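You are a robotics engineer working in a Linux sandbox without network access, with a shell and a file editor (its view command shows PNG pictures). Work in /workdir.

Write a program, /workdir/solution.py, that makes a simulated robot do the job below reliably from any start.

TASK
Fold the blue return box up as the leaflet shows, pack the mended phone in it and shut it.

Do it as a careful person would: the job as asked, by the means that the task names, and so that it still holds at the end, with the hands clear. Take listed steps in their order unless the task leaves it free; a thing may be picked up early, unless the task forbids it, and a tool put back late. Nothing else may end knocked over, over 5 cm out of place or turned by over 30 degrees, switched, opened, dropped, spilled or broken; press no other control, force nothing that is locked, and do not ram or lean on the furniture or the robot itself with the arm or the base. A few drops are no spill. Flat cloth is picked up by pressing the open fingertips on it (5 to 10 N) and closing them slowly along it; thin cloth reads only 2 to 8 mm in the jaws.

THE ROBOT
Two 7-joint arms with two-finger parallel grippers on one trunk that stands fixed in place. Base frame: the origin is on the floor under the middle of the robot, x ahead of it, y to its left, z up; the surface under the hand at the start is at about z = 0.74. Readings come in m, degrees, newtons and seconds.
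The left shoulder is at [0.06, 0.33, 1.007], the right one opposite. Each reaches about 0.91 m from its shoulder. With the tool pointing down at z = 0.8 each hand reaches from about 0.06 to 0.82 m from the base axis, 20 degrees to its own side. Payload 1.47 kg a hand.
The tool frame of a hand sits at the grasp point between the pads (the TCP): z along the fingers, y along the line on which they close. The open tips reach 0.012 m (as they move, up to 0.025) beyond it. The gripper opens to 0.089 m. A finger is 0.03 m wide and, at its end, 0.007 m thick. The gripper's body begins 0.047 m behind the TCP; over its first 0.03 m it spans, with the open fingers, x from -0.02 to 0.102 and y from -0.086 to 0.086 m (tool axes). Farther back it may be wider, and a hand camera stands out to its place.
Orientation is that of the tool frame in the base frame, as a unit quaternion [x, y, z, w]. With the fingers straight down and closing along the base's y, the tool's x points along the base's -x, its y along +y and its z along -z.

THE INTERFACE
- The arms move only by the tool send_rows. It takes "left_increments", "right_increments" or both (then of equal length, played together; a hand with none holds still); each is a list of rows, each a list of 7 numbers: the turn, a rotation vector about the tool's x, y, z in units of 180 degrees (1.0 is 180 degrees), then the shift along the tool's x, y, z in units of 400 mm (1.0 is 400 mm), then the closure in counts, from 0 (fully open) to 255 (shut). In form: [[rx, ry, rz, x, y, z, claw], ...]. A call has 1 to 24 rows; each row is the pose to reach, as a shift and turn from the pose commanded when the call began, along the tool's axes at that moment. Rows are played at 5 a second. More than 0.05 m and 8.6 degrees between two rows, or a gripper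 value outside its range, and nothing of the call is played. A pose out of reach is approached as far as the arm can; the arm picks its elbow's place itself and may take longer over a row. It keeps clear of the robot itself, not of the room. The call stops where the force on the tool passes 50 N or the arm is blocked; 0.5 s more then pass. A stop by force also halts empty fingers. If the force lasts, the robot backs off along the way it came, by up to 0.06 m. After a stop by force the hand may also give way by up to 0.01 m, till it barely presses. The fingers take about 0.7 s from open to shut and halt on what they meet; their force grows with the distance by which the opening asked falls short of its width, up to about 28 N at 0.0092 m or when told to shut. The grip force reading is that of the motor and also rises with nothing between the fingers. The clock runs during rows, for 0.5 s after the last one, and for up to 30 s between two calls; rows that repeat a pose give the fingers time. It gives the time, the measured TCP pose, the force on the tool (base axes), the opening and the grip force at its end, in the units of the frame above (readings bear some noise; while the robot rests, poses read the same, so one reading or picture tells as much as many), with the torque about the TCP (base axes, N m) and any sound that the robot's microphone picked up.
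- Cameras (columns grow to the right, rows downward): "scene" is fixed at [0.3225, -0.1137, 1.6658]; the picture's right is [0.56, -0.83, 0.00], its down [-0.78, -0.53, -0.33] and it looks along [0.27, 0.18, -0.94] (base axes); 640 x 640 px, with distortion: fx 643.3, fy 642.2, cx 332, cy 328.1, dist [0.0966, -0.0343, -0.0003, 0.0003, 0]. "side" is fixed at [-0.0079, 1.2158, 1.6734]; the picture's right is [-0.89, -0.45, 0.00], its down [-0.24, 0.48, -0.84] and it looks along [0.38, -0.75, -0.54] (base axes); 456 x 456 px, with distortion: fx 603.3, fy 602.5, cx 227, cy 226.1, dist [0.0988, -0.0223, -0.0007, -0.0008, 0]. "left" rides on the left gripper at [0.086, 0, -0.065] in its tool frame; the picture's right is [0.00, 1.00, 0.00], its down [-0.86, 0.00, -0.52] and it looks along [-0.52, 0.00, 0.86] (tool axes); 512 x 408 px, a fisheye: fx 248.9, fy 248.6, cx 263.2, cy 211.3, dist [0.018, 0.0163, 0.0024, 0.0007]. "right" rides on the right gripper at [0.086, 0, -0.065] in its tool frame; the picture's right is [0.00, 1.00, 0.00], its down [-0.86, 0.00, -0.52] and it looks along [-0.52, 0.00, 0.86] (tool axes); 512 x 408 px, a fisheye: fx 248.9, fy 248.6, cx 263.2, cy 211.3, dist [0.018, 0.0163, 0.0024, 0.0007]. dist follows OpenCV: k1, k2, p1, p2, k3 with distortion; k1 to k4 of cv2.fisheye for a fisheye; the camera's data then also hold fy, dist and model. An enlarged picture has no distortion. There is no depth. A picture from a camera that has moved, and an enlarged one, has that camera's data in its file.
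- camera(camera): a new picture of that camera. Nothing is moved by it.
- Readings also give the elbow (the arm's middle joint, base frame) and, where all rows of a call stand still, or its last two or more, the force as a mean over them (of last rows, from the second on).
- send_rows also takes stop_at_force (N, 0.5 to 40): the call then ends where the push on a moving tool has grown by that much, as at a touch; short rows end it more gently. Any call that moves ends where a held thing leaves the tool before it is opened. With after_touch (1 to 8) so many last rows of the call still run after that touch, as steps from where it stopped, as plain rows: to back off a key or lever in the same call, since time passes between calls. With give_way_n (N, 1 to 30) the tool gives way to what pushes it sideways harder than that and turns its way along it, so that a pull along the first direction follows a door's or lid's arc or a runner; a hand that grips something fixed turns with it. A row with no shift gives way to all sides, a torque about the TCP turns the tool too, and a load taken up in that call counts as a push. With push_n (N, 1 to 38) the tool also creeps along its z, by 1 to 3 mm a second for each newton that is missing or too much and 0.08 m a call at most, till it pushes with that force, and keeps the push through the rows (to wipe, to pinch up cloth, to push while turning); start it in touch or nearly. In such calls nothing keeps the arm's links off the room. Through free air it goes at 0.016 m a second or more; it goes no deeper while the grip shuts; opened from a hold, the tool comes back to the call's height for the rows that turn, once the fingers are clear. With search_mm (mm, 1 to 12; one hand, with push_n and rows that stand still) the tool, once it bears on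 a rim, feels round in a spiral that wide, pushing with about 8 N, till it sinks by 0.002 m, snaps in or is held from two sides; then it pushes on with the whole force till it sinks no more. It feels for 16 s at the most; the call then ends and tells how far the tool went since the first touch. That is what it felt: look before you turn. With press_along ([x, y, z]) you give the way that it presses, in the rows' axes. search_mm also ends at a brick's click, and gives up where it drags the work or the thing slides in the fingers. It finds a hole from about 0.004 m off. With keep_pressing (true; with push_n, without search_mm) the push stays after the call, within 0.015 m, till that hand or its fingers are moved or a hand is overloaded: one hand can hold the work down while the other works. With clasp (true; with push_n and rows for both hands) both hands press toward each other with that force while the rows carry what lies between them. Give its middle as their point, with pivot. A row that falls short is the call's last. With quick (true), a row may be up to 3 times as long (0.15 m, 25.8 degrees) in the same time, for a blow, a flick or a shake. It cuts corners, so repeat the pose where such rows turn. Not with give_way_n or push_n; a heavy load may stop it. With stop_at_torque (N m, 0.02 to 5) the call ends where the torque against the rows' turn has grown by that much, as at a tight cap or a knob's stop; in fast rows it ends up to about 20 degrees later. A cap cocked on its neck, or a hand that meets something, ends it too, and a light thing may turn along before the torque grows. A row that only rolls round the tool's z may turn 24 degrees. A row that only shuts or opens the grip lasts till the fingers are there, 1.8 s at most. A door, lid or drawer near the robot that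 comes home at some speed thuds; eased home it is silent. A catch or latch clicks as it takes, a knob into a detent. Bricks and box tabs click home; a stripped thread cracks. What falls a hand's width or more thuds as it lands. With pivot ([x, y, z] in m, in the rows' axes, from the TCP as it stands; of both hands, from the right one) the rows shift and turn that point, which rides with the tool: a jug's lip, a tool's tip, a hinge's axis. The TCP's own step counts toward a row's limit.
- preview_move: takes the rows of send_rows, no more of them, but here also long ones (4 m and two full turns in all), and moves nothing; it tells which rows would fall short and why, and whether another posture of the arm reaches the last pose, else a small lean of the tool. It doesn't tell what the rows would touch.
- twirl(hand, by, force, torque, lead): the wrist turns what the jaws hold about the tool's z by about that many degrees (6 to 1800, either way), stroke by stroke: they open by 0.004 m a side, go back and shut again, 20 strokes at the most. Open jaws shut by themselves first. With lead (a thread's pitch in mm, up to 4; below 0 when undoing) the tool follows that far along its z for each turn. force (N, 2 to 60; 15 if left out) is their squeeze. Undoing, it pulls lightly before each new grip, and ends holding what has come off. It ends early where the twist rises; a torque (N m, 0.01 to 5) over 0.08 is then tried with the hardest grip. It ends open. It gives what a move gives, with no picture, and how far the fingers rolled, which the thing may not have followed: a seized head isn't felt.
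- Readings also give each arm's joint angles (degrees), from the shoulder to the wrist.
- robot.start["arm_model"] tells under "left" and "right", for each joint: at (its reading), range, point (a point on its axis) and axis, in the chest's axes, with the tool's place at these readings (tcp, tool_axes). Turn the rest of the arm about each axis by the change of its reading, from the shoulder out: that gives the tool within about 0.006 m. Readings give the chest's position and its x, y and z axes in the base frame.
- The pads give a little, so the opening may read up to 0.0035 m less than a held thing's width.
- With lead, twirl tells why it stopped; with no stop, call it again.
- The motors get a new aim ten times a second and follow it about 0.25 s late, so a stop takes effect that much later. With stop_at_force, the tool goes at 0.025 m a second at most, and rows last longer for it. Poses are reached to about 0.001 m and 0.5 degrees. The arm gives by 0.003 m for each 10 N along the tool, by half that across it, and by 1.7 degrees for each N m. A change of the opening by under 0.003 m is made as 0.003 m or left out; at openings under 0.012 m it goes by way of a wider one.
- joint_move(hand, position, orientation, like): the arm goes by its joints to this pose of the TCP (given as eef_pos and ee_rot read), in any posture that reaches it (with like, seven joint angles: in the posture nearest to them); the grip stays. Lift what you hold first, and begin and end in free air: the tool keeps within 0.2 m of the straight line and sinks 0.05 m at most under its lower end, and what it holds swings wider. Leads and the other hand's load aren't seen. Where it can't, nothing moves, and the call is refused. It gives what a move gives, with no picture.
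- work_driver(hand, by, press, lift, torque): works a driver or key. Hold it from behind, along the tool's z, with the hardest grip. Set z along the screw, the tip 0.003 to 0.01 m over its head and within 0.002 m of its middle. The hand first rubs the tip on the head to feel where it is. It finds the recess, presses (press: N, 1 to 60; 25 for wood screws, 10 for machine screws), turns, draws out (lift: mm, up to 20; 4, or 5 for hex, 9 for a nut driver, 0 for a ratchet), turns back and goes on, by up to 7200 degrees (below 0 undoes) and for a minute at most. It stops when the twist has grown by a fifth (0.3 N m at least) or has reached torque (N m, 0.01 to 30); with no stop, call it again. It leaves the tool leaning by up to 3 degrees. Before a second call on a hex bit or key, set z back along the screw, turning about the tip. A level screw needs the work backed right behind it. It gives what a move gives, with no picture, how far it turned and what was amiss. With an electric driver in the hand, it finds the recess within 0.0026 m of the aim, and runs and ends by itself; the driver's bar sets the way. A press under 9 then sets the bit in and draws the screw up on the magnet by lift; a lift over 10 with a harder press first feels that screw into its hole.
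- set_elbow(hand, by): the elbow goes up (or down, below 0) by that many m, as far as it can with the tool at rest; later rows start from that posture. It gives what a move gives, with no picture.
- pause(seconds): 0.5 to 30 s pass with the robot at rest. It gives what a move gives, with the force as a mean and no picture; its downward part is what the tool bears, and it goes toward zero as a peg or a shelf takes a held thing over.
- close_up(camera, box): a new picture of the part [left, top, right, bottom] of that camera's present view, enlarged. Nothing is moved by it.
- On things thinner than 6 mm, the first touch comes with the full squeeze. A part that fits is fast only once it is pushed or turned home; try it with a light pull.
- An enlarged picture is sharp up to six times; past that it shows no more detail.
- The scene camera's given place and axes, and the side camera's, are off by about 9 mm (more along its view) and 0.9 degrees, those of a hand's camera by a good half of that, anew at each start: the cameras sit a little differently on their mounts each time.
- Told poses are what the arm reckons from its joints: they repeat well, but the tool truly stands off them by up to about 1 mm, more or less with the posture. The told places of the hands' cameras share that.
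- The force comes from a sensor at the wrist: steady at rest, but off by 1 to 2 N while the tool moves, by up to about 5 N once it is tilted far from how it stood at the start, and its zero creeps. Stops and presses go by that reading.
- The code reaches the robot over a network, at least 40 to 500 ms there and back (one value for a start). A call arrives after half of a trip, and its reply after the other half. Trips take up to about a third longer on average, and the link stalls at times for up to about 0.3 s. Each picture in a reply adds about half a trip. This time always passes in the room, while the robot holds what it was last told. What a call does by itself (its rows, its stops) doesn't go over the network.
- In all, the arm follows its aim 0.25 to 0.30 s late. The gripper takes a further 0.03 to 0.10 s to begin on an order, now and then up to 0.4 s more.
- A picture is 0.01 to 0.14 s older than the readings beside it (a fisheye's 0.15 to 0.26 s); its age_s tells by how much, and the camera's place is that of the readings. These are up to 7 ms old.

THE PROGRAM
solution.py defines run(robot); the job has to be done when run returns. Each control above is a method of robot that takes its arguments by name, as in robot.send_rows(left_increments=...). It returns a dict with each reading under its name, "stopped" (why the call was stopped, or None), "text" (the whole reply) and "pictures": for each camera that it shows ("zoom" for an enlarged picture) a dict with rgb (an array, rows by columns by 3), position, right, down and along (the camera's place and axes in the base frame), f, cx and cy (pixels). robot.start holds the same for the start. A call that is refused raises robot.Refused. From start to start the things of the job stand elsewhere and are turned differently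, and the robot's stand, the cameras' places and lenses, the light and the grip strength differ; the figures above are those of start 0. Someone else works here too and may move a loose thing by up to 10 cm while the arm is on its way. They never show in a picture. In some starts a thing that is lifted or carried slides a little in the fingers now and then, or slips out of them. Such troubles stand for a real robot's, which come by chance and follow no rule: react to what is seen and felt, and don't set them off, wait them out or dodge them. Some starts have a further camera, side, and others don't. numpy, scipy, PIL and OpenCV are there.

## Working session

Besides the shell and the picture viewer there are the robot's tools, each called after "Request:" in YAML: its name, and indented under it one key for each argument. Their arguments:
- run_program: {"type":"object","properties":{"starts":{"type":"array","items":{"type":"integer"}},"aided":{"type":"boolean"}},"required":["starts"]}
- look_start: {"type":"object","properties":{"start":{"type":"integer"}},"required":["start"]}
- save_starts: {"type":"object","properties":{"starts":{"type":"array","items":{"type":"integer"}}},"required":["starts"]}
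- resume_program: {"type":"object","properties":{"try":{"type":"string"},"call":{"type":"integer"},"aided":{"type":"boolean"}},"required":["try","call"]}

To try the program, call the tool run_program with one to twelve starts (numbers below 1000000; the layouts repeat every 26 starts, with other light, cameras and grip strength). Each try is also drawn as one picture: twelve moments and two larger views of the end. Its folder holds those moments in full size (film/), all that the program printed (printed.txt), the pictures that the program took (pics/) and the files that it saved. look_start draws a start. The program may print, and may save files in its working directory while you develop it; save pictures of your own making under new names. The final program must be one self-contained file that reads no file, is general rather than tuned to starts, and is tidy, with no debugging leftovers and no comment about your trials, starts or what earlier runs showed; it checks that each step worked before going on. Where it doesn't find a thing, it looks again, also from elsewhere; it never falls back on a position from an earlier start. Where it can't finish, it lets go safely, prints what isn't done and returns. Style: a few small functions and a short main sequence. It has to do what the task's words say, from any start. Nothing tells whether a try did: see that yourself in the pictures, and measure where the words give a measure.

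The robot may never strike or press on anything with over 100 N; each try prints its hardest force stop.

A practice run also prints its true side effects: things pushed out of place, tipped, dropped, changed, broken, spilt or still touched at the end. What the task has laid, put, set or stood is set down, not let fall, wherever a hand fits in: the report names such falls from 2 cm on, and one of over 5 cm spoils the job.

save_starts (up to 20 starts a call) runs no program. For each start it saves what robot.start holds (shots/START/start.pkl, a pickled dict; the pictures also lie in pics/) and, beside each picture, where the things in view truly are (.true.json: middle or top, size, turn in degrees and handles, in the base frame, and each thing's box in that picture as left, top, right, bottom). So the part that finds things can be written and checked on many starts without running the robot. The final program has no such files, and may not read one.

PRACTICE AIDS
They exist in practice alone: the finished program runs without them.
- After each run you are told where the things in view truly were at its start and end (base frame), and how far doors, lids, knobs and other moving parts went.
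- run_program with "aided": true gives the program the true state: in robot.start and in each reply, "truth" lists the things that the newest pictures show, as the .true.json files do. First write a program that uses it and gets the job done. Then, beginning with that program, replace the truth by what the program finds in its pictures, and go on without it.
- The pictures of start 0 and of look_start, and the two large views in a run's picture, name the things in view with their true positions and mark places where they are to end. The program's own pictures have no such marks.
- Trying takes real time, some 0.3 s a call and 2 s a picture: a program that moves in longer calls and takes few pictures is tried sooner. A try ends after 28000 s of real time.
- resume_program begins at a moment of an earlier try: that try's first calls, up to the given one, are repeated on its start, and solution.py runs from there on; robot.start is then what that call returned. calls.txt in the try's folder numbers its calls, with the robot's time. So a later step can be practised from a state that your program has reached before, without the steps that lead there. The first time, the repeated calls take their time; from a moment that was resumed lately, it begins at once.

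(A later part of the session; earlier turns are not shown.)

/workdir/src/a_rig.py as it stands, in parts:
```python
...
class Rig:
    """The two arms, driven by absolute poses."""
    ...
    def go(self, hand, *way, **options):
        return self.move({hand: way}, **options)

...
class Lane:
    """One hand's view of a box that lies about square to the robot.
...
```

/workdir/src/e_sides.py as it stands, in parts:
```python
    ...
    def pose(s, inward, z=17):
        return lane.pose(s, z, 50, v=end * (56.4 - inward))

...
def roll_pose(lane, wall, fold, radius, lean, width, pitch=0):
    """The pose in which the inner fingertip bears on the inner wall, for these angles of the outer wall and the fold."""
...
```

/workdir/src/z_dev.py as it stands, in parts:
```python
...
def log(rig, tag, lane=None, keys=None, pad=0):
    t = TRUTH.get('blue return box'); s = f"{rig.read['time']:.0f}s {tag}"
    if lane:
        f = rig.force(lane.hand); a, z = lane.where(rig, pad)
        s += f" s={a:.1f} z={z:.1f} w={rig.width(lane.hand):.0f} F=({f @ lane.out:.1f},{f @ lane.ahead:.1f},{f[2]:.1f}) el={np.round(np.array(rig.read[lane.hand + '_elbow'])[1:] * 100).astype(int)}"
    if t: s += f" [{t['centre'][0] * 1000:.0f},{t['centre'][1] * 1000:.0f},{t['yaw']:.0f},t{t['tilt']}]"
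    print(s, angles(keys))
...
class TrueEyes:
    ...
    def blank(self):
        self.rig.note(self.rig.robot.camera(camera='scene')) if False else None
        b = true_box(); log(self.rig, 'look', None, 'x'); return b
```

```bash
cd /workdir; cat src/e_sides.py src/f_pack.py src/z_dev.py dev/x2.py dev/x1.py
```

```text
def fold_ear(rig, lane, end):
    """Sweep an ear in well past square; end is +1 for the front wall's ear and -1 for the back wall's."""
    def pose(s, inward, z=17):
        return lane.pose(s, z, 50, v=end * (56.4 - inward))

    back = -66 if end > 0 else -48
    rig.go(lane.hand, pose(165, back, 65), pose(150, back, 25), pose(123, back), step=25)
    rig.go(lane.hand, *[pose(*p) for p in ((123, -5), (120, 10), (113, 25), (101, 36), (85, 38), (76, 37), (70, 36))], step=10)
    log(rig, 'ear', lane, K)
    rig.note(rig.robot.pause(seconds=5))
    rig.go(lane.hand, pose(76, 37, 15), pose(85, 38, 13), pose(101, 36, 11), pose(113, 32, 10), pose(130, 30, 12), pose(160, 30, 65), step=12)
    log(rig, 'off', lane, K)


def roll_pose(lane, wall, fold, radius, lean, width, pitch=0):
    """The pose in which the inner fingertip bears on the inner wall, for these angles of the outer wall and the fold."""
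    point = np.array([98.3, 1.5])
    for length, angle in ((47.9, wall), (7, wall + fold / 2), (radius, wall + fold)):
        point = point + length * np.array([cos(angle), sin(angle)])
    slope = wall + fold
    lead = 1.5 + 6.5 * max(sin(slope + lean), 0) + 15 * sin(pitch) * max(-cos(slope), 0)
    return lane.pose(point[0] + lead * sin(slope), point[1] - lead * cos(slope), lean, width, -1, pitch=pitch)


def roll_wall(rig, lane):
    """Stand the outer wall up, roll the inner wall over the ears and pinch it home."""
    hand = lane.hand
    rig.go(hand, lane.pose(225, 100, 35), lane.pose(225, 30, 35), lane.pose(210, 18, 35), step=25)
    rig.go(hand, *[roll_pose(lane, *p, 0) for p in ((0, 22, 30, 35), (10, 32, 30, 35), (25, 45, 30, 35), (45, 55, 30, 35), (62, 62, 30, 30),
                                                    (75, 68, 31, 20), (79, 77, 32, 15), (78, 88, 32, 10))], step=12)
    log(rig, 'up', lane, K, -1)
    rig.go(hand, roll_pose(lane, 78, 98, 33, 10, 52), gape=5)
    rig.go(hand, *[roll_pose(lane, *p) for p in ((78, 112, 33, 5, 52), (78, 128, 33, 5, 52), (79, 142, 33, 0, 52), (81, 153, 33, 0, 50), (84, 162, 33, 0, 45))], step=8, gape=5)
    log(rig, 'rolled', lane, K, -1)
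    rig.go(hand, lane.pose(95, 19, 0, 30), lane.pose(95, 18, 0, 12), step=5, gape=3)
    log(rig, 'closing', lane, K)
    rig.go(hand, lane.pose(95, 18), *[lane.pose(95, 14)] * 3, step=3)
    log(rig, 'closed', lane, K)
    rig.go(hand, lane.pose(95, 18, 0, 36), gape=6)
    rig.go(hand, lane.pose(95, 70, 0, 36), lane.pose(95, 66), step=20)
    log(rig, 'free', lane, K)


def clamp_back(rig, lane):
    """Pinch the end of the back wall, which stands it upright, and press the box on the table."""
    hand = lane.hand
    rig.go(hand, *rig.swing(hand, lane.pose(200, 120, v=-60)[0], lane.skew - 90 * SIDE[hand], 44))
    rig.go(hand, lane.crosswise(165, 85, 50, 44, -60), lane.crosswise(82, 19, 50, 44, -60), step=20)
    log(rig, 'astride', lane, K)
    rig.go(hand, lane.crosswise(82, 19, 50, 0, -56.4), gape=8)
    rig.go(hand, *[lane.crosswise(82, 15, 50, 0, -56.4)] * 3, step=3)
    log(rig, 'clamped', lane, K)


def unclamp(rig, lane):
    rig.go(lane.hand, lane.crosswise(82, 19, 50, 30, -56.4), gape=10)
    rig.go(lane.hand, lane.crosswise(165, 85, 50, 30, -56.4), lane.crosswise(200, 130, 0, 0, -40))


def fold_side(rig, eyes, hand):
    lane = Lane(eyes.blank(), hand)
    rig.go(hand, *rig.swing(hand, lane.pose(190, 130)[0], lane.skew, 0))
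    fold_ear(rig, lane, 1)
    fold_ear(rig, lane, -1)
    lane = Lane(eyes.blank(), hand)
    raise_edge(rig, lane, 201.5, 5, ((2, 10, 9), (6.5, 20, 13), (14, 30, 22), (25, 40, 32), (37, 50, 35), (49, 60, 35), (62, 70, 32)))
    roll_wall(rig, Lane(eyes.blank(), hand))
    rig.go(hand, *[lane.pose(95, 45)] * 3, step=5)
    log(rig, 'pressed', lane, K)
    rig.go(hand, lane.pose(95, 62), lane.pose(95, 62, 0, 36), lane.pose(95, 24, 0, 36), step=20)
    rig.go(hand, lane.pose(95, 24), *[lane.pose(95, 20)] * 3, gape=10)
    log(rig, 'holds', lane, K)


def take_flap(rig, lane, tilt, height):
    """Pinch the leaning lid from above, this far up from its hinge."""
    def pose(s, d, width):
        return lane.tilted(lane.crosswise(s, 49.8 + d, 20, width, -56.4), tilt)

    rig.go(lane.hand, *rig.swing(lane.hand, lane.pose(110, 240, v=-110)[0], lane.skew - 90 * SIDE[lane.hand], 70))
    rig.go(lane.hand, pose(60, 185, 70), pose(35, height, 70), step=25)
    log(rig, 'astride', lane, K)
    rig.go(lane.hand, pose(35, height, 0), gape=10)
    log(rig, f'lid held {rig.width(lane.hand):.1f}', lane, K)
    return pose(35, height, 0)


def drop_flap(rig, hand):
    rig.go(hand, rig.shifted(hand, 0, 50), gape=10)
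    rig.go(hand, rig.shifted(hand, -75 * rig.aim[hand][1][:, 2]), step=25)


def fold_wing(rig, lane, tilt):
    def pose(s, inward, d=64):
        return lane.tilted(lane.pose(87 + s, 49.8 + d, 45, v=inward - 56.4), tilt)

    hand = lane.hand
    rig.go(hand, *rig.swing(hand, lane.pose(200, 190, v=-80)[0], lane.skew, 0))
    rig.go(hand, pose(75, -35, 80), pose(26, -32), step=25)
    path = ((26, -5), (24, 10), (17, 24), (6, 33), (-8, 35), (-18, 35), (-25, 34))
    rig.go(hand, *[pose(*p) for p in path], step=10)
    log(rig, 'wing', lane, K)
    rig.note(rig.robot.pause(seconds=10))
    rig.go(hand, *[pose(*p) for p in path[:2:-1]], pose(30, 33), pose(80, 33, 90), step=12)
    log(rig, 'off', lane, K)


def hold_side(rig, lane):
    """Pinch a finished side wall and press it on the table."""
    rig.go(lane.hand, *rig.swing(lane.hand, lane.pose(95, 110)[0], lane.skew, 36))
    rig.go(lane.hand, lane.pose(95, 24, 0, 36), step=20)
    rig.go(lane.hand, lane.pose(95, 24), *[lane.pose(95, 20)] * 3, gape=10)
    log(rig, 'holds', lane, K)


def bend_flap(rig, lane, tilt):
    """Lay the lid back by its flap, which bends the flap forward."""
    held = lane.tilted(take_flap(rig, lane, tilt, 122), -tilt)

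    def pose(lid, flap):
        return lane.tilted(lane.tilted(held, -flap, (-56.4, 159.4)), lid)

    for a, b in ((0, 0.3), (0.3, 0.6), (0.6, 1)):
        rig.go(lane.hand, *[pose(tilt + k * (68 - tilt), 105 * k) for k in np.linspace(a, b, 5)[1:]], step=12)
        log(rig, 'flap', lane, K); log(rig, '  holder', Lane(lane.box, OTHER[lane.hand]), 'x')
    rig.note(rig.robot.pause(seconds=6))
    rig.go(lane.hand, pose(60, 88), pose(52, 72), pose(43, 55), step=12)
    drop_flap(rig, lane.hand)
    log(rig, 'flap free', lane, K)


def lift_lid(rig, box):
    """Bring the lid up past upright while the other hand pinches the front wall."""
    left, right = Lane(box, 'left'), Lane(box, 'right', -35)
    rig.move({'right': [right.pose(57, 100, 0, 40), right.pose(57, 20, 0, 40)],
              'left': [left.pose(220, 170, 45), left.pose(175, 95, 55)]}, step=25)
    rig.go('right', right.pose(56.4, 20, 0, 0), right.pose(56.4, 17, 0, 0), gape=10)
    log(rig, 'front pinched', right, K)
    for part in ((32, 40, 50, 60), (70, 80, 90), (100, 110, 118)):
        rig.go('left', *[behind(left, 60, 90, a, np.interp(a, [40, 90], [55, 40]), 49.6) for a in part], step=15)
        log(rig, 'lid', left, K)
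    rig.note(rig.robot.pause(seconds=4))
    rig.go('left', behind(left, 60, 90, 90, 40, 49.6), left.pose(110, 120, 40), left.pose(90, 36, 40), step=20)
    rig.go('right', right.pose(56.4, 20, 0, 30))
    rig.go('right', right.pose(56.4, 75, 0, 30), right.pose(120, 200, 0, 50))
    log(rig, 'lid up', left, K)


def tuck_pose(lane, lid, flap, radius=27, width=36):
    """The pose with the outer fingertip on the flap and the inner one on the lid, for these angles (the lid's over level)."""
    slope = lid - flap
    s = 109.6 * cos(lid) + radius * cos(slope) - 1.5 * sin(slope)
    z = 109.6 * sin(lid) + radius * sin(slope) + 1.5 * cos(slope)
    depth = 1.5 + s * sin(lid) - z * cos(lid)
    lean = max(np.degrees(np.arcsin(min(depth / width, 1))) - lid, 0) if lid < 60 else 0
    return lane.pose(s - 59, z + 49.8, lean, width, 1)


# ---- dev helpers
np.set_printoptions(suppress=True, precision=1, linewidth=160)
TRUTH = {}; K = 'x'
_note = Rig.note
def _noted(self, reply):
    for t in reply.get('truth', []) or []:
        TRUTH[t['name'].replace('blue return box ', '')] = t
    if reply.get('stopped') and 'as much as was asked' not in reply['stopped']:
        print('  STOP', reply['stopped'][:100])
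    for line in reply.get('text', '').splitlines():
        if any(w in line.lower() for w in ('sound', 'click', 'heard', 'thud', 'microph', 'crack')): print('  SOUND', line[:120], [k for k in reply if 'left' not in k and 'right' not in k])
    return _note(self, reply)
Rig.note = _noted
def true_box():
    t = TRUTH['blue return box']; b = Box(t['centre'][0] * 1000, t['centre'][1] * 1000, t['yaw'])
    if t['tilt'] > 1 and 'back wall' in TRUTH:
        p = np.array(TRUTH['back wall']['pivot']) * 1000 - b.axes @ [0, 56.4, 0]; b = Box(p[0], p[1], t['yaw'])
    return b
def angles(keys=None):
    A = {''.join(w[0] for w in k.split()): t['now'] for k, t in TRUTH.items() if isinstance(t, dict) and 'now' in t}
    return ' '.join(f'{k}={A[k]:.0f}' for k in (keys.split() if keys else sorted(A)) if k in A)
def log(rig, tag, lane=None, keys=None, pad=0):
    t = TRUTH.get('blue return box'); s = f"{rig.read['time']:.0f}s {tag}"
    if lane:
        f = rig.force(lane.hand); a, z = lane.where(rig, pad)
        s += f" s={a:.1f} z={z:.1f} w={rig.width(lane.hand):.0f} F=({f @ lane.out:.1f},{f @ lane.ahead:.1f},{f[2]:.1f}) el={np.round(np.array(rig.read[lane.hand + '_elbow'])[1:] * 100).astype(int)}"
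    if t: s += f" [{t['centre'][0] * 1000:.0f},{t['centre'][1] * 1000:.0f},{t['yaw']:.0f},t{t['tilt']}]"
    print(s, angles(keys))
def _project(pic, P):
    d = np.asarray(P, float) / 1000 - pic['position']; X, Y, Z = d @ pic['right'], d @ pic['down'], d @ pic['along']
    if pic.get('model') == 'fisheye':
        r = np.hypot(X, Y); s = np.arctan2(r, Z) / max(r, 1e-9)
    else: s = 1 / Z
    return pic['f'] * X * s + pic['cx'], pic['f'] * Y * s + pic['cy']
def snap(rig, cam, P, half=60):
    pic = rig.robot.camera(camera=cam)['pictures'][cam]; H, W = pic['rgb'].shape[:2]
    u, v = _project(pic, P); u = np.clip(u, half, W - half); v = np.clip(v, half, H - half)
    rig.robot.close_up(camera=cam, box=[int(u - half), int(v - half), int(u + half), int(v + half)])

class TrueEyes:
    def __init__(self, rig, edge=320): self.rig, self.edge = rig, edge
    def blank(self):
        self.rig.note(self.rig.robot.camera(camera='scene')) if False else None
        b = true_box(); log(self.rig, 'look', None, 'x'); return b
def run(robot):
    global K
    rig = Rig(robot); eyes = TrueEyes(rig)
    K = 'fw bw l lfe lbe low lwt liw'
    left = Lane(eyes.blank(), 'left')
    clamp_back(rig, left)
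    let_go(rig, 'right', 110)
    fold_side(rig, eyes, 'right')
    unclamp(rig, left); K = 'fw bw l rfe rbe row rwt riw'
    fold_side(rig, eyes, 'left')
    K = 'bw l tf llw rlw'
    let_go(rig, 'right', 110); let_go(rig, 'left', 110)
    for hand in SIDE:
        box = eyes.blank(); tilt = -TRUTH['lid']['now']
        take_flap(rig, Lane(box, OTHER[hand]), tilt, 100)
        fold_wing(rig, Lane(box, hand), tilt)
        drop_flap(rig, OTHER[hand])
    box = eyes.blank(); tilt = -TRUTH['lid']['now']
    hold_side(rig, Lane(box, 'right'))
    bend_flap(rig, Lane(box, 'left'), tilt)
def run(robot):
    global K
    rig = Rig(robot); K = 'fw bw l tf lfe lbe'; eyes = TrueEyes(rig)
    for h in SIDE: park(rig, h)
    square_up(rig, eyes)
    raise_front(rig, eyes)
    raise_back(rig, eyes)
```

```bash
cd /workdir; cat runs/056_start6/printed.txt
```

```text
161s look [501,67,90,t0] 
168s astride s=81.8 z=18.9 w=44 F=(0.9,0.4,0.6) el=[ 36 127] [501,66,90,t0] fw=90 bw=72 l=-23 lfe=-28 lbe=-1 low=0 lwt=-0 liw=-0
  STOP stopped in row 3 (left hand): the held thing left the tool; the commanded pose is now the measured o
177s clamped s=81.7 z=16.5 w=3 F=(0.3,0.7,3.1) el=[ 36 127] [502,67,90,t0] fw=90 bw=90 l=-39 lfe=-28 lbe=-1 low=0 lwt=-0 liw=-0
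181s look [502,67,90,t0] 
191s ear s=70.1 z=16.4 w=0 F=(0.9,-0.6,0.5) el=[-34 122] [502,68,91,t0] fw=89 bw=90 l=-38 lfe=143 lbe=-1 low=0 lwt=-0 liw=-0
200s off s=160.6 z=64.8 w=0 F=(0.4,-0.4,-0.1) el=[-36 125] [502,67,91,t0] fw=88 bw=90 l=-38 lfe=82 lbe=-1 low=0 lwt=-0 liw=-0
206s ear s=70.5 z=16.5 w=0 F=(1.1,0.2,0.2) el=[-34 123] [504,68,91,t0] fw=88 bw=89 l=-38 lfe=82 lbe=148 low=0 lwt=-0 liw=-0
215s off s=160.4 z=64.8 w=0 F=(0.6,-0.2,0.7) el=[-35 127] [503,68,91,t0] fw=88 bw=89 l=-36 lfe=82 lbe=86 low=0 lwt=-0 liw=-0
215s look [503,68,91,t0] 
220s table -1.0 s=209.6 z=0.8 w=45 F=(-0.0,-1.1,3.3) el=[-29 126] [503,68,91,t0] fw=88 bw=89 l=-36 lfe=82 lbe=86 low=0 lwt=-0 liw=-0
222s edge 199.0 s=199.9 z=0.9 w=45 F=(1.6,-0.6,2.8) el=[-29 126] [503,68,91,t0] fw=88 bw=89 l=-36 lfe=82 lbe=86 low=0 lwt=-0 liw=-0
223s edge 196.1 s=199.4 z=0.7 w=46 F=(4.6,-1.7,3.8) el=[-29 125] [503,68,91,t0] fw=88 bw=89 l=-36 lfe=82 lbe=86 low=0 lwt=-0 liw=-0
225s edge 195.0 s=198.9 z=0.6 w=46 F=(5.9,-1.8,3.8) el=[-29 125] [503,69,91,t0] fw=88 bw=89 l=-36 lfe=82 lbe=86 low=0 lwt=-0 liw=-0
229s lifted s=133.9 z=71.2 w=45 F=(1.8,0.2,0.6) el=[-33 127] [503,70,91,t0] fw=88 bw=89 l=-36 lfe=82 lbe=86 low=32 lwt=45 liw=22
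232s look [503,69,91,t0] 
238s up s=74.3 z=64.7 w=0 F=(0.1,-0.4,2.4) el=[-28 126] [503,68,91,t0] fw=86 bw=89 l=-36 lfe=89 lbe=90 low=89 lwt=47 liw=22
243s rolled s=80.4 z=23.1 w=45 F=(-2.2,-0.1,3.6) el=[-26 124] [503,67,91,t0] fw=86 bw=89 l=-35 lfe=90 lbe=89 low=88 lwt=98 liw=54
248s closing s=95.0 z=18.8 w=18 F=(1.3,0.3,2.6) el=[-25 124] [502,66,91,t0] fw=86 bw=90 l=-35 lfe=89 lbe=89 low=89 lwt=82 liw=84
249s closed s=95.1 z=18.1 w=16 F=(2.8,-1.7,9.7) el=[-25 124] [503,67,91,t0] fw=86 bw=89 l=-35 lfe=89 lbe=90 low=89 lwt=78 liw=90
255s free s=94.7 z=66.3 w=0 F=(-0.1,-0.1,0.0) el=[-26 126] [502,67,91,t0] fw=86 bw=89 l=-36 lfe=90 lbe=90 low=90 lwt=79 liw=100
  SOUND heard: click, click ['stopped', 'text', 'time', 'chest position', 'chest axes', 'heard', 'stops so far', 'truth', 'pictures']
257s pressed s=93.5 z=51.2 w=0 F=(1.7,-2.8,10.7) el=[-26 125] [502,67,91,t0] fw=88 bw=89 l=-36 lfe=90 lbe=90 low=90 lwt=81 liw=98
261s holds s=96.1 z=22.9 w=10 F=(4.0,-0.6,5.1) el=[-25 124] [503,68,91,t0] fw=88 bw=90 l=-36 lfe=90 lbe=90 low=90 lwt=82 liw=98
266s look [502,71,91,t0] 
276s ear s=69.7 z=17.6 w=0 F=(1.3,0.0,0.0) el=[ 42 122] [502,71,91,t0] fw=88 bw=89 l=-26 rfe=144 rbe=1 row=0 rwt=0 riw=-0
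285s off s=160.5 z=64.9 w=0 F=(0.6,0.1,0.5) el=[ 43 125] [502,71,91,t0] fw=88 bw=89 l=-26 rfe=84 rbe=1 row=0 rwt=0 riw=-0
291s ear s=69.5 z=17.6 w=0 F=(1.5,1.2,0.3) el=[ 41 124] [502,70,91,t0] fw=88 bw=89 l=-26 rfe=84 rbe=144 row=0 rwt=0 riw=-0
300s off s=159.9 z=64.7 w=0 F=(0.6,0.3,0.4) el=[ 40 127] [502,70,91,t0] fw=88 bw=89 l=-26 rfe=84 rbe=83 row=0 rwt=0 riw=-0
300s look [502,70,91,t0] 
305s table -1.0 s=210.6 z=0.7 w=45 F=(0.0,-1.6,4.5) el=[ 36 127] [502,70,91,t0] fw=88 bw=89 l=-26 rfe=83 rbe=83 row=0 rwt=0 riw=-0
307s edge 199.0 s=201.1 z=0.9 w=45 F=(2.5,0.4,4.4) el=[ 36 127] [502,70,91,t0] fw=88 bw=89 l=-26 rfe=83 rbe=83 row=0 rwt=0 riw=-0
308s edge 196.2 s=198.5 z=0.7 w=45 F=(2.6,0.5,4.7) el=[ 36 127] [502,70,91,t0] fw=88 bw=89 l=-26 rfe=83 rbe=83 row=0 rwt=0 riw=-0
310s edge 193.4 s=197.5 z=1.0 w=46 F=(5.1,-0.5,4.6) el=[ 36 127] [502,69,91,t0] fw=88 bw=89 l=-26 rfe=83 rbe=83 row=0 rwt=0 riw=-0
311s edge 192.3 s=196.9 z=0.7 w=46 F=(6.1,0.3,4.4) el=[ 36 127] [502,68,91,t0] fw=88 bw=89 l=-26 rfe=83 rbe=83 row=0 rwt=0 riw=-0
315s lifted s=131.3 z=70.4 w=45 F=(2.3,0.3,0.5) el=[ 37 128] [503,67,91,t0] fw=88 bw=89 l=-26 rfe=83 rbe=83 row=31 rwt=51 riw=19
318s look [502,69,91,t0] 
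324s up s=74.5 z=64.9 w=0 F=(0.5,0.6,2.7) el=[ 34 128] [502,70,91,t0] fw=88 bw=89 l=-26 rfe=90 rbe=90 row=90 rwt=50 riw=17
329s rolled s=81.4 z=22.7 w=46 F=(-2.5,1.6,1.9) el=[ 33 127] [502,70,91,t0] fw=89 bw=89 l=-26 rfe=89 rbe=89 row=89 rwt=98 riw=59
334s closing s=94.3 z=19.3 w=18 F=(-2.7,-0.2,3.2) el=[ 33 127] [502,72,91,t0] fw=89 bw=89 l=-26 rfe=89 rbe=89 row=89 rwt=84 riw=81
335s closed s=94.2 z=19.3 w=18 F=(0.1,-5.1,14.7) el=[ 33 127] [502,72,91,t0] fw=89 bw=89 l=-26 rfe=89 rbe=89 row=89 rwt=83 riw=82
340s free s=96.1 z=66.2 w=0 F=(0.2,0.3,0.4) el=[ 33 128] [501,71,91,t0] fw=89 bw=89 l=-26 rfe=85 rbe=86 row=50 rwt=55 riw=48
343s pressed s=94.4 z=50.2 w=0 F=(0.7,-3.7,12.4) el=[ 33 128] [502,70,91,t0] fw=89 bw=89 l=-26 rfe=85 rbe=85 row=48 rwt=65 riw=57
348s holds s=93.9 z=24.3 w=3 F=(-0.8,-4.0,12.1) el=[ 33 127] [503,69,91,t0] fw=91 bw=89 l=-26 rfe=90 rbe=90 row=8 rwt=89 riw=73
356s look [502,84,91,t0] 
362s astride s=34.3 z=140.8 w=70 F=(-0.1,-0.7,0.2) el=[-29 130] [502,84,91,t0] bw=90 l=-25 tf=-0 llw=0 rlw=-11
366s lid held 2.8 s=34.6 z=140.4 w=3 F=(0.0,0.0,0.2) el=[-29 130] [501,84,91,t0] bw=90 l=-25 tf=-0 llw=0 rlw=-11
374s wing s=63.1 z=122.5 w=0 F=(2.7,1.2,0.3) el=[ 33 130] [501,83,91,t1] bw=90 l=-25 tf=1 llw=0 rlw=144
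388s off s=167.8 z=144.7 w=0 F=(0.4,0.3,0.3) el=[ 34 130] [501,84,91,t0] bw=90 l=-25 tf=0 llw=0 rlw=86
392s look [501,84,91,t0] 
397s astride s=34.9 z=140.5 w=70 F=(0.1,0.2,0.2) el=[ 36 130] [501,84,91,t0] bw=90 l=-25 tf=0 llw=0 rlw=86
401s lid held 2.8 s=35.0 z=139.9 w=3 F=(0.4,0.5,-0.1) el=[ 36 130] [501,84,91,t0] bw=90 l=-25 tf=-0 llw=0 rlw=86
411s wing s=62.5 z=122.8 w=0 F=(1.8,0.4,0.9) el=[-29 130] [502,86,91,t1] bw=90 l=-25 tf=1 llw=146 rlw=86
424s off s=167.0 z=145.1 w=0 F=(-0.2,0.0,0.2) el=[-33 131] [500,85,91,t0] bw=90 l=-25 tf=0 llw=88 rlw=86
429s look [500,85,91,t0] 
436s holds s=94.4 z=23.4 w=10 F=(1.1,-1.0,6.1) el=[-24 124] [497,86,91,t0] bw=90 l=-25 tf=0 llw=86 rlw=86
439s astride s=35.6 z=160.3 w=70 F=(0.7,0.5,0.5) el=[ 37 129] [497,87,91,t0] bw=90 l=-25 tf=0 llw=86 rlw=86
444s lid held 3.1 s=35.2 z=159.5 w=3 F=(-1.0,-0.5,-0.7) el=[ 37 129] [499,88,91,t1] bw=90 l=-24 tf=-0 llw=86 rlw=86
446s flap s=35.9 z=151.9 w=3 F=(1.9,1.8,2.9) el=[ 36 129] [496,89,92,t1] bw=87 l=-29 tf=25 llw=87 rlw=86
446s   holder s=92.7 z=23.2 w=10 F=(-1.4,-2.3,5.7) el=[-24 124] [496,89,92,t1] 
447s flap s=35.8 z=135.1 w=3 F=(2.7,-3.2,7.9) el=[ 33 131] [497,88,91,t0] bw=87 l=-42 tf=58 llw=87 rlw=86
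447s   holder s=93.6 z=23.1 w=10 F=(-1.0,-1.4,5.7) el=[-24 124] [497,88,91,t0] 
448s flap s=35.8 z=103.4 w=3 F=(2.2,-4.6,6.1) el=[ 30 129] [499,87,91,t1] bw=88 l=-62 tf=102 llw=87 rlw=86
448s   holder s=94.5 z=23.4 w=10 F=(-0.2,-0.1,5.8) el=[-24 124] [499,87,91,t1] 
462s flap free s=62.1 z=213.0 w=50 F=(0.3,0.2,0.2) el=[ 34 130] [498,87,91,t0] bw=89 l=-36 tf=49 llw=87 rlw=86
```

```bash
cd /workdir; grep -il click runs/*/* 2>/dev/null | head -30; grep -i -B2 -A1 click runs/*/printed.txt | cut -c1-220 | head -60; ls runs/056_start6; tail -30 runs/056_start6/calls.txt | cut -c1-200
```

```text
runs/052_start6/solution.py
runs/053_start6/solution.py
runs/054_start6/solution.py
runs/055_start6/solution.py
runs/056_start6/printed.txt
runs/056_start6/solution.py
runs/056_start6/printed.txt-249s closed s=95.1 z=18.1 w=16 F=(2.8,-1.7,9.7) el=[-25 124] [503,67,91,t0] fw=86 bw=89 l=-35 lfe=89 lbe=90 low=89 lwt=78 liw=90
runs/056_start6/printed.txt-255s free s=94.7 z=66.3 w=0 F=(-0.1,-0.1,0.0) el=[-26 126] [502,67,91,t0] fw=86 bw=89 l=-36 lfe=90 lbe=90 low=90 lwt=79 liw=100
runs/056_start6/printed.txt:  SOUND heard: click, click ['stopped', 'text', 'time', 'chest position', 'chest axes', 'heard', 'stops so far', 'truth', 'pictures']
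runs/056_start6/printed.txt-257s pressed s=93.5 z=51.2 w=0 F=(1.7,-2.8,10.7) el=[-26 125] [502,67,91,t0] fw=88 bw=89 l=-36 lfe=90 lbe=90 low=90 lwt=81 liw=98
calls.txt
film
film.png
printed.txt
solution.py
144 367.5 s send_rows
145 370.2 s send_rows
146 373.7 s send_rows
147 384.3 s pause
148 387.6 s send_rows
149 390.2 s send_rows
150 391.5 s send_rows
151 394.8 s send_rows
152 397.0 s send_rows
153 401.1 s send_rows
154 404.6 s send_rows
155 407.2 s send_rows
156 410.7 s send_rows
157 421.3 s pause
158 424.5 s send_rows
159 427.4 s send_rows
160 428.7 s send_rows
161 430.9 s send_rows
162 432.8 s send_rows
163 435.6 s send_rows
164 437.1 s send_rows
165 439.1 s send_rows
166 444.1 s send_rows
167 445.6 s send_rows
168 447.0 s send_rows
169 448.5 s send_rows
170 455.1 s pause
171 457.1 s send_rows
172 460.8 s send_rows
173 462.2 s send_rows
```

```bash
cd /workdir; cat runs/055_start6/printed.txt | cut -c1-200; cat dev/w7.py dev/w8.py
```

```text
153s look [496,31,-2,t0] 
158s pinched 2.8 [496,30,-2,t0] fw=90 bw=77 l=-23 lfe=-28 lbe=-1 low=0 lwt=-0 liw=-0
161s swivelled [501,67,90,t0] fw=90 bw=75 l=-23 lfe=-28 lbe=-1 low=0 lwt=-0 liw=-0
161s look [501,67,90,t0] 
168s astride s=82.0 z=18.5 w=44 F=(1.1,0.4,0.5) el=[ 35 127] [501,66,90,t0] fw=90 bw=72 l=-23 lfe=-28 lbe=-1 low=0 lwt=-0 liw=-0
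  STOP stopped in row 3 (left hand): the held thing left the tool; the commanded pose is now the measured o
177s clamped s=82.4 z=16.4 w=3 F=(0.9,-0.7,1.0) el=[ 36 127] [502,67,90,t0] fw=90 bw=90 l=-39 lfe=-28 lbe=-1 low=0 lwt=-0 liw=-0
180s look [503,67,90,t0] 
190s ear s=69.8 z=15.9 w=0 F=(0.7,-0.6,0.0) el=[-34 121] [504,67,91,t0] fw=89 bw=90 l=-38 lfe=142 lbe=-1 low=0 lwt=-0 liw=-0
199s off s=160.2 z=64.1 w=0 F=(0.3,-0.6,0.3) el=[-36 125] [503,67,91,t0] fw=88 bw=90 l=-38 lfe=83 lbe=-1 low=0 lwt=-0 liw=-0
206s ear s=70.2 z=15.9 w=0 F=(1.5,-0.1,0.5) el=[-34 123] [503,67,91,t0] fw=88 bw=90 l=-38 lfe=83 lbe=147 low=0 lwt=-0 liw=-0
215s off s=160.1 z=63.7 w=0 F=(0.3,-0.2,0.4) el=[-35 127] [503,67,91,t0] fw=88 bw=90 l=-36 lfe=83 lbe=85 low=0 lwt=-0 liw=-0
215s look [503,67,91,t0] 
220s table -1.0 s=209.6 z=0.7 w=45 F=(0.1,-1.7,4.9) el=[-29 126] [503,67,91,t0] fw=88 bw=90 l=-36 lfe=83 lbe=85 low=0 lwt=-0 liw=-0
221s table -0.2 s=209.5 z=0.7 w=45 F=(-0.2,-1.0,3.2) el=[-29 126] [503,67,91,t0] fw=88 bw=90 l=-36 lfe=83 lbe=85 low=0 lwt=-0 liw=-0
223s edge 199.0 s=199.9 z=0.6 w=45 F=(2.0,-1.1,3.4) el=[-29 126] [503,67,91,t0] fw=88 bw=90 l=-36 lfe=83 lbe=85 low=0 lwt=-0 liw=-0
224s edge 196.3 s=198.7 z=0.8 w=46 F=(4.0,0.3,3.2) el=[-29 125] [503,68,91,t0] fw=88 bw=90 l=-36 lfe=83 lbe=85 low=0 lwt=-0 liw=-0
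226s edge 195.1 s=198.5 z=0.7 w=46 F=(4.7,-0.4,3.6) el=[-29 126] [503,68,91,t0] fw=88 bw=90 l=-36 lfe=83 lbe=85 low=0 lwt=-0 liw=-0
227s edge 194.2 s=198.2 z=0.9 w=46 F=(5.4,-0.3,3.7) el=[-29 126] [503,68,91,t0] fw=88 bw=90 l=-36 lfe=83 lbe=85 low=0 lwt=-0 liw=-0
232s lifted s=136.1 z=72.5 w=44 F=(0.9,-0.3,0.6) el=[-33 127] [503,67,91,t0] fw=88 bw=90 l=-36 lfe=83 lbe=85 low=0 lwt=12 liw=-1
234s look [503,67,91,t0] 
241s up s=73.8 z=63.2 w=0 F=(-0.0,-0.5,0.3) el=[-27 126] [503,67,91,t0] fw=88 bw=90 l=-36 lfe=83 lbe=85 low=0 lwt=10 liw=-1
246s rolled s=82.0 z=20.4 w=45 F=(-0.4,-0.5,0.2) el=[-25 124] [503,67,91,t0] fw=88 bw=90 l=-36 lfe=83 lbe=85 low=0 lwt=10 liw=-1
247s close 30 s=94.4 z=17.2 w=30 F=(-0.5,-0.4,-0.1) el=[-25 124] [503,67,91,t0] fw=88 bw=90 l=-36 lfe=83 lbe=85 low=0 lwt=10 liw=-1
249s close 22 s=94.5 z=13.4 w=22 F=(-0.4,-0.5,0.0) el=[-25 124] [503,67,91,t0] fw=88 bw=90 l=-36 lfe=83 lbe=85 low=0 lwt=10 liw=-1
250s close 19 s=94.5 z=12.5 w=19 F=(-0.2,-0.4,0.4) el=[-25 124] [503,67,91,t0] fw=88 bw=90 l=-36 lfe=83 lbe=85 low=0 lwt=10 liw=-1
251s close 16 s=94.7 z=11.4 w=16 F=(0.2,-0.6,0.1) el=[-25 124] [503,67,91,t0] fw=88 bw=90 l=-36 lfe=84 lbe=85 low=0 lwt=10 liw=-1
252s close 13 s=94.8 z=11.5 w=13 F=(0.3,-0.5,0.1) el=[-25 124] [503,67,91,t0] fw=88 bw=90 l=-36 lfe=86 lbe=86 low=0 lwt=10 liw=-1
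256s free s=94.4 z=65.0 w=0 F=(0.3,-0.1,-0.2) el=[-26 126] [503,67,91,t0] fw=88 bw=90 l=-36 lfe=83 lbe=85 low=0 lwt=10 liw=-1
258s pressed s=94.8 z=44.4 w=0 F=(-0.2,-0.5,0.3) el=[-26 125] [503,67,91,t0] fw=88 bw=90 l=-36 lfe=83 lbe=85 low=0 lwt=10 liw=-1
263s holds s=94.6 z=23.0 w=3 F=(2.4,-2.5,7.3) el=[-25 124] [503,68,91,t0] fw=88 bw=90 l=-36 lfe=91 lbe=91 low=0 lwt=10 liw=-1
267s look [502,69,92,t0] 
277s ear s=69.9 z=17.3 w=0 F=(1.5,0.1,0.4) el=[ 42 123] [502,69,92,t0] fw=88 bw=90 l=-25 rfe=142 rbe=1 row=0 rwt=0 riw=-0
286s off s=159.8 z=65.0 w=0 F=(0.3,0.2,0.2) el=[ 42 125] [504,69,91,t0] fw=88 bw=90 l=-25 rfe=82 rbe=1 row=0 rwt=0 riw=-0
293s ear s=69.6 z=17.2 w=0 F=(1.4,0.8,0.3) el=[ 41 124] [504,68,91,t0] fw=88 bw=90 l=-25 rfe=82 rbe=150 row=0 rwt=0 riw=-0
302s off s=159.8 z=65.2 w=0 F=(0.8,0.1,0.5) el=[ 40 128] [504,68,91,t0] fw=88 bw=90 l=-25 rfe=82 rbe=87 row=0 rwt=0 riw=-0
302s look [504,68,91,t0] 
307s table -1.0 s=210.4 z=0.9 w=45 F=(0.3,-1.6,5.0) el=[ 36 127] [504,68,91,t0] fw=88 bw=90 l=-25 rfe=82 rbe=87 row=0 rwt=0 riw=-0
308s table 0.0 s=210.1 z=1.1 w=45 F=(-0.4,-1.3,3.1) el=[ 36 127] [504,68,91,t0] fw=88 bw=90 l=-25 rfe=82 rbe=87 row=0 rwt=0 riw=-0
310s edge 199.0 s=199.7 z=1.0 w=45 F=(0.2,-0.5,2.8) el=[ 36 127] [504,68,91,t0] fw=88 bw=90 l=-25 rfe=82 rbe=87 row=0 rwt=0 riw=-0
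312s edge 195.5 s=199.2 z=0.8 w=46 F=(3.5,-0.6,2.8) el=[ 36 127] [504,68,91,t0] fw=88 bw=90 l=-25 rfe=82 rbe=87 row=0 rwt=0 riw=-0
313s edge 193.8 s=198.5 z=1.0 w=46 F=(5.3,-0.6,2.9) el=[ 36 127] [504,68,91,t0] fw=88 bw=90 l=-25 rfe=82 rbe=87 row=0 rwt=0 riw=-0
318s lifted s=137.1 z=73.3 w=45 F=(1.7,0.0,0.5) el=[ 37 128] [504,66,91,t0] fw=88 bw=90 l=-25 rfe=82 rbe=87 row=26 rwt=56 riw=14
320s look [504,67,91,t0] 
326s up s=74.1 z=64.9 w=0 F=(0.3,-0.2,2.9) el=[ 34 128] [504,68,91,t0] fw=88 bw=91 l=-25 rfe=90 rbe=90 row=90 rwt=54 riw=11
331s rolled s=80.7 z=22.9 w=46 F=(-1.5,1.0,3.2) el=[ 33 127] [504,69,91,t0] fw=88 bw=91 l=-25 rfe=89 rbe=89 row=89 rwt=98 riw=56
333s close 30 s=95.4 z=18.4 w=30 F=(-0.9,0.4,1.9) el=[ 33 126] [504,70,91,t0] fw=88 bw=91 l=-25 rfe=89 rbe=89 row=89 rwt=98 riw=58
334s close 22 s=92.9 z=16.5 w=23 F=(-3.3,-0.5,5.0) el=[ 33 126] [503,70,91,t0] fw=88 bw=91 l=-25 rfe=89 rbe=89 row=89 rwt=98 riw=60
336s close 19 s=92.8 z=16.3 w=22 F=(-3.6,-1.4,6.3) el=[ 33 126] [504,71,91,t0] fw=89 bw=91 l=-25 rfe=89 rbe=90 row=89 rwt=98 riw=61
338s close 16 s=93.7 z=16.2 w=20 F=(-1.4,-0.7,8.6) el=[ 33 126] [504,71,91,t0] fw=89 bw=91 l=-25 rfe=89 rbe=89 row=89 rwt=90 riw=72
339s close 13 s=94.6 z=16.5 w=18 F=(-0.6,-1.4,8.6) el=[ 33 126] [504,71,91,t0] fw=89 bw=91 l=-25 rfe=89 rbe=89 row=89 rwt=84 riw=81
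343s free s=95.4 z=66.2 w=0 F=(0.2,0.0,0.5) el=[ 33 128] [503,70,91,t0] fw=89 bw=91 l=-25 rfe=85 rbe=87 row=46 rwt=60 riw=45
345s pressed s=94.6 z=50.7 w=0 F=(1.4,-4.5,12.0) el=[ 33 128] [503,70,91,t0] fw=89 bw=91 l=-25 rfe=87 rbe=87 row=46 rwt=68 riw=55
350s holds s=93.8 z=24.6 w=3 F=(0.3,-3.7,11.9) el=[ 33 127] [504,67,91,t0] fw=89 bw=91 l=-25 rfe=90 rbe=90 row=8 rwt=90 riw=72
def run(robot):
    global K
    rig = Rig(robot); K = 'fw bw l tf llw rlw'
    box = true_box(); L, R = Lane(box, 'left'), Lane(box, 'right')
    rig.go('left', L.pose(260, 200))
    swivel(rig, 'right', box, np.array([-95.3, 0, 20]), wrap(box.yaw, 90), Box(490, 0, 0), np.zeros(3))
    t = TRUTH['mended phone']; print(t)
    p = np.array(t['centre']) * 1000 * [1, 1, 0] + UP * TABLE; h = wrap(t['yaw'] + (0 if t['size'][0] > t['size'][1] else 90), 180)
    rig.go('right', *rig.swing('right', p + 90 * UP, h, 80))
    rig.go('right', tips_at(p + 4 * UP, pointing_down(h), 80), step=20)
    rig.go('right', tips_at(p + 4 * UP, pointing_down(h), 55)); rig.go('right', tips_at(p + 4 * UP, pointing_down(h), 50)[:2] + (30,))
    log(rig, f'phone {rig.width("right")}'); rig.rest('right'); f0 = rig.force('right')
    rig.go('right', rig.shifted('right', 85 * UP), step=20); rig.rest('right'); print(f0, rig.force('right'), TRUTH['mended phone'])
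    box = true_box()
    rig.go('right', *[w[:2] + (30,) for w in rig.swing('right', box.at((0, 4, 90)), box.yaw, 50)], step=20)
    rig.go('right', tips_at(box.at((0, 4, 7)), pointing_down(box.yaw), 50)[:2] + (30,), step=12); log(rig, 'down', Lane(box, 'right'), K)
    rig.go('right', rig.shifted('right', 0, 62)); rig.rise(['right'], 80); print(TRUTH['mended phone'])
    lift_lid(rig, true_box())
def run(robot):
    global K
    rig = Rig(robot); K = 'fw bw l tf llw rlw'
    box = true_box(); L, R = Lane(box, 'left'), Lane(box, 'right', -35)
    rig.go('left', L.pose(63, 36, 40), step=10); log(rig, 'backstop', L, K)
    rig.go('right', R.pose(20, 230, 0, 36), tuck_pose(R, 88, 30), step=25)
    for lid, flap in ((80, 55), (70, 75), (62, 88), (55, 98), (48, 106), (42, 112), (36, 116), (30, 118), (25, 118), (21, 116), (18, 112)):
        rig.go('right', tuck_pose(R, lid, flap), step=8); log(rig, f'tuck {lid} {flap}', R, K, 1)
    snap(rig, 'side', box.at((0, 0, 60)), 50)
    s, z = R.where(rig, -1); print(s, z)
    rig.go('right', R.pose(s, z - 2, 0, 50, -1), gape=4, swing=5); log(rig, 'level', R, K, -1)
    for z in (68, 62, 56, 52, 49, 46):
        rig.go('right', *[R.pose(s + 3, z, 0, 50, -1)] * 2, step=4); log(rig, f'press {z}', R, K, -1)
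    print(rig.read['text'])
    rig.note(robot.pause(seconds=15))
    rig.go('right', R.pose(s + 3, 70, 0, 50, -1), step=5); rig.rise(['right'], 50); log(rig, 'off', R, K, -1)
    rig.go('left', L.pose(120, 60, 40)); rig.note(robot.pause(seconds=10)); log(rig, 'later', R, K, -1)
    snap(rig, 'side', box.at((0, 0, 60)), 50)
```

```bash
cd /workdir; awk '$2>205 && $2<352' runs/056_start6/calls.txt | tr '\n' ';' ; cat mk.sh; cat dev/x3.py | head -30
```

```text
84 206.2 s send_rows;85 211.8 s pause;86 215.3 s send_rows;87 217.8 s send_rows;88 218.8 s send_rows;89 220.3 s send_rows;90 222.2 s send_rows;91 223.4 s send_rows;92 224.7 s send_rows;93 228.8 s send_rows;94 231.5 s send_rows;95 233.2 s send_rows;96 237.9 s send_rows;97 240.7 s send_rows;98 242.8 s send_rows;99 247.7 s send_rows;100 249.4 s send_rows;101 252.9 s send_rows;102 254.6 s send_rows;103 256.6 s send_rows;104 258.7 s send_rows;105 261.2 s send_rows;106 262.9 s send_rows;107 265.8 s send_rows;108 268.8 s send_rows;109 271.7 s send_rows;110 275.7 s send_rows;111 281.4 s pause;112 284.8 s send_rows;113 287.5 s send_rows;114 291.1 s send_rows;115 296.8 s pause;116 300.2 s send_rows;117 302.7 s send_rows;118 303.7 s send_rows;119 305.4 s send_rows;120 307.3 s send_rows;121 308.5 s send_rows;122 309.8 s send_rows;123 311.1 s send_rows;124 315.1 s send_rows;125 317.6 s send_rows;126 319.4 s send_rows;127 324.1 s send_rows;128 326.9 s send_rows;129 329.0 s send_rows;130 333.7 s send_rows;131 335.3 s send_rows;132 338.8 s send_rows;133 340.5 s send_rows;134 342.6 s send_rows;135 344.6 s send_rows;136 347.8 s send_rows;137 350.3 s send_rows;#!/bin/sh
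cd /workdir; cat src/[a-y]_*.py src/z_dev.py "$@" > solution.py; python3 -m py_compile solution.py
def fine(): return ' '.join(f"{TRUTH['right ' + k]['now']:.1f}" for k in ('outer wall', 'wall top', 'inner wall'))
def run(robot):
    global K
    rig = Rig(robot); K = 'fw bw'; eyes = TrueEyes(rig); rig.aim['left'] = (*rig.pose('left'), 45)
    box = eyes.blank(); L = Lane(box, 'left')
    for w in (22, 19, 16, 13, 0):
        rig.go('left', L.pose(95, 17, 0, 30), L.pose(95, 13, 0, w), L.pose(95, 13, 0, w), step=5, gape=4); log(rig, f'close {w} ' + fine(), L, K)
        print([l for l in rig.read['text'].splitlines() if not l.startswith(('left', 'right', 'chest', 'time'))])
        rig.go('left', L.pose(95, 17, 0, 36), gape=5); log(rig, f'  open ' + fine(), L, K)
        if TRUTH['right wall top']['now'] + TRUTH['right inner wall']['now'] > 172: break
```

```bash
cd /workdir; python3 - <<'E'
import re
s=open('src/e_sides.py').read()
a=s.index("    rig.go(hand, roll_pose(lane, 78, 98, 33, 10, 52), gape=5)")
b=s.index("def clamp_back")
s=s[:a]+'''    close_wall(rig, lane)


def close_wall(rig, lane):
    hand = lane.hand
    rig.go(hand, roll_pose(lane, 78, 98, 33, 10, 52), gape=5)
    rig.go(hand, *[roll_pose(lane, *p) for p in ((78, 112, 33, 5, 52), (78, 128, 33, 5, 52), (79, 142, 33, 0, 52))],
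           *[lane.pose(s, z, 0, 50, -1) for s, z in ((73, 22), (71, 14), (71, 9))], step=8, gape=5)
    log(rig, 'rolled', lane, K, -1)
    rig.go(hand, lane.pose(95, 8, 0, 36), lane.pose(95, 8, 0, 24), lane.pose(95, 10, 0, 12), step=5, gape=4)
    log(rig, 'closing', lane, K)
    rig.go(hand, *[lane.pose(95, 11)] * 3, step=3)
    log(rig, 'closed', lane, K)
    rig.go(hand, lane.pose(95, 11, 0, 36), gape=6)
    rig.go(hand, lane.pose(95, 70, 0, 36), lane.pose(95, 66), step=20)
    log(rig, 'free', lane, K)


'''+s[b:]
open('src/e_sides.py','w').write(s)
s=open('src/z_dev.py').read()
a=s.index("    for line in reply.get('text'"); b=s.index("    return _note")
s=s[:a]+"    if reply.get('heard'): print('  HEARD', repr(reply['heard']))\n"+s[b:]
open('src/z_dev.py','w').write(s)
E
cat > dev/x3.py <<'E'
def run(robot):
    global K
    rig = Rig(robot); K = 'fw bw row rwt riw'; eyes = TrueEyes(rig); rig.aim['right'] = (*rig.pose('right'), 0)
    box = eyes.blank(); lane = Lane(box, 'left'); hand = 'left'
    close_wall(rig, lane)
    rig.go(hand, *[lane.pose(95, 45)] * 3, step=5)
    log(rig, 'pressed', lane, K)
    rig.go(hand, lane.pose(95, 62), lane.pose(95, 62, 0, 36)); log(rig, 'off', lane, K)
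    print({k: v for k, v in rig.read.items() if k in ('heard', 'stops so far')})
E
./mk.sh dev/x3.py
```

```text
(no output)
```

Request:
resume_program:
  try: "056_start6"
  call: 127
  aided: true

```text
start 6: the program ran to its end; ended at 345 s after 9 calls; force stops 0; side effects: return box left side is still touched; return box left inner is still touched; picture: runs/057_start6/film.png
truly, at the start (base frame, m): blue return box middle [0.458, 0.104, 0.741], turned -96.0 degrees; mended phone middle [0.56, -0.242, 0.748], turned 41.0 degrees; blue return box inside top [0.462, 0.104, 0.743], turned -96.0 degrees; blue return box left inner wall middle [0.475, 0.28, 0.741], turned to 0.0 degrees (shut 90.0, open 0.0); blue return box left wall top middle [0.473, 0.253, 0.741], turned to 0.0 degrees (shut 90.0, open 0.0); blue return box left outer wall middle [0.47, 0.226, 0.741], turned to 0.0 degrees (shut 90.0, open 0.0); blue return box left back ear middle [0.548, 0.215, 0.741], turned to 0.0 degrees (shut 90.0, open 0.0); blue return box right inner wall middle [0.44, -0.072, 0.741], turned to 0.0 degrees (shut 90.0, open 0.0); blue return box left front ear middle [0.391, 0.231, 0.741], turned to -0.0 degrees (shut 90.0, open 0.0); blue return box left lid wing middle [0.629, 0.192, 0.741], turned to 0.0 degrees (shut 90.0, open 0.0); blue return box right wall top middle [0.443, -0.045, 0.741], turned to 0.0 degrees (shut 90.0, open 0.0); blue return box right outer wall middle [0.445, -0.018, 0.741], turned to 0.0 degrees (shut 90.0, open 0.0); blue return box back wall middle [0.538, 0.096, 0.741], turned to -0.0 degrees (shut 90.0, open 0.0); blue return box right front ear middle [0.367, -0.007, 0.741], turned to -0.0 degrees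 (shut 90.0, open 0.0); blue return box right back ear middle [0.525, -0.022, 0.741], turned to 0.0 degrees (shut 90.0, open 0.0); blue return box front wall middle [0.378, 0.112, 0.741], turned to 0.0 degrees (shut 90.0, open 0.0)
truly, at the end (base frame, m): blue return box middle [0.502, 0.071, 0.742], turned 91.0 degrees; mended phone middle [0.56, -0.242, 0.748], turned 41.0 degrees; blue return box inside top [0.498, 0.07, 0.743], turned 91.0 degrees; blue return box left wall top middle [0.504, -0.025, 0.79], turned to 82.6 degrees (shut 90.0, open 0.0); blue return box left inner wall middle [0.504, -0.021, 0.767], turned to 97.9 degrees (shut 90.0, open 0.0); blue return box left outer wall middle [0.504, -0.028, 0.766], turned to 89.6 degrees (shut 90.0, open 0.0); blue return box right wall top middle [0.5, 0.166, 0.79], turned to 81.4 degrees (shut 90.0, open 0.0); blue return box left front ear middle [0.536, -0.024, 0.765], turned to 89.5 degrees (shut 90.0, open 0.0); blue return box left back ear middle [0.471, -0.025, 0.765], turned to 89.5 degrees (shut 90.0, open 0.0); blue return box right inner wall middle [0.5, 0.162, 0.767], turned to 97.7 degrees (shut 90.0, open 0.0); blue return box right outer wall middle [0.5, 0.169, 0.766], turned to 89.5 degrees (shut 90.0, open 0.0); blue return box right front ear middle [0.532, 0.166, 0.765], turned to 89.5 degrees (shut 90.0, open 0.0); blue return box right back ear middle [0.468, 0.165, 0.765], turned to 89.5 degrees (shut 90.0, open 0.0); blue return box right lid wing middle [0.415, 0.173, 0.839], turned to -10.7 degrees (shut 90.0, open 0.0); blue return box left lid wing middle [0.422, -0.035, 0.84], turned to 0.3 degrees (shut 90.0, open 0.0); blue return box front wall middle [0.559, 0.072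, 0.765], turned to 89.1 degrees (shut 90.0, open 0.0)
truly, parts that move: blue return box left inner wall turns from 90 (shut) to 0 (open) degrees: 0 at the start, 0 to 100.5 on the way, 97.9 at the end; blue return box left wall top turns from 90 (shut) to 0 (open) degrees: 0 at the start, 0 to 98.5 on the way, 82.6 at the end; blue return box left outer wall turns from 90 (shut) to 0 (open) degrees: 0 at the start, 0 to 90.5 on the way, 89.6 at the end; blue return box left back ear turns from 90 (shut) to 0 (open) degrees: 0 at the start, -0.8 to 147.8 on the way, 89.5 at the end; blue return box right inner wall turns from 90 (shut) to 0 (open) degrees: 0 at the start, 0 to 100.3 on the way, 97.7 at the end; blue return box left front ear turns from 90 (shut) to 0 (open) degrees: -0 at the start, -27.7 to 142.8 on the way, 89.5 at the end; blue return box left lid wing turns from 90 (shut) to 0 (open) degrees: 0 at the start, 0 to 0.4 on the way, 0.3 at the end; blue return box right wall top turns from 90 (shut) to 0 (open) degrees: 0 at the start, 0 to 98.3 on the way, 81.4 at the end
324s look [502,70,91,t0] 
329s rolled s=70.3 z=8.2 w=50 F=(-1.2,0.9,1.3) el=[ 33 126] [502,70,91,t0] fw=89 bw=89 row=89 rwt=98 riw=55
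  STOP stopped in row 12 (left hand): the held thing left the tool; the commanded pose is now the measured 
335s closing s=95.0 z=10.1 w=11 F=(-0.0,0.4,-0.1) el=[ 33 126] [502,70,91,t0] fw=89 bw=89 row=90 rwt=79 riw=100
  HEARD 'click, click'
337s closed s=95.2 z=10.0 w=9 F=(0.5,0.1,0.1) el=[ 33 126] [502,70,91,t0] fw=89 bw=89 row=90 rwt=80 riw=100
341s free s=94.9 z=66.3 w=0 F=(0.3,0.1,0.1) el=[ 33 128] [502,71,91,t0] fw=89 bw=89 row=90 rwt=81 riw=98
343s pressed s=93.5 z=51.3 w=0 F=(0.3,-3.6,12.0) el=[ 33 128] [502,70,91,t0] fw=89 bw=89 row=90 rwt=81 riw=98
345s off s=95.6 z=61.8 w=36 F=(-0.1,0.2,0.0) el=[ 33 128] [502,71,91,t0] fw=89 bw=89 row=90 rwt=81 riw=98
{'stops so far': '1, the hardest at 50 N'}
```

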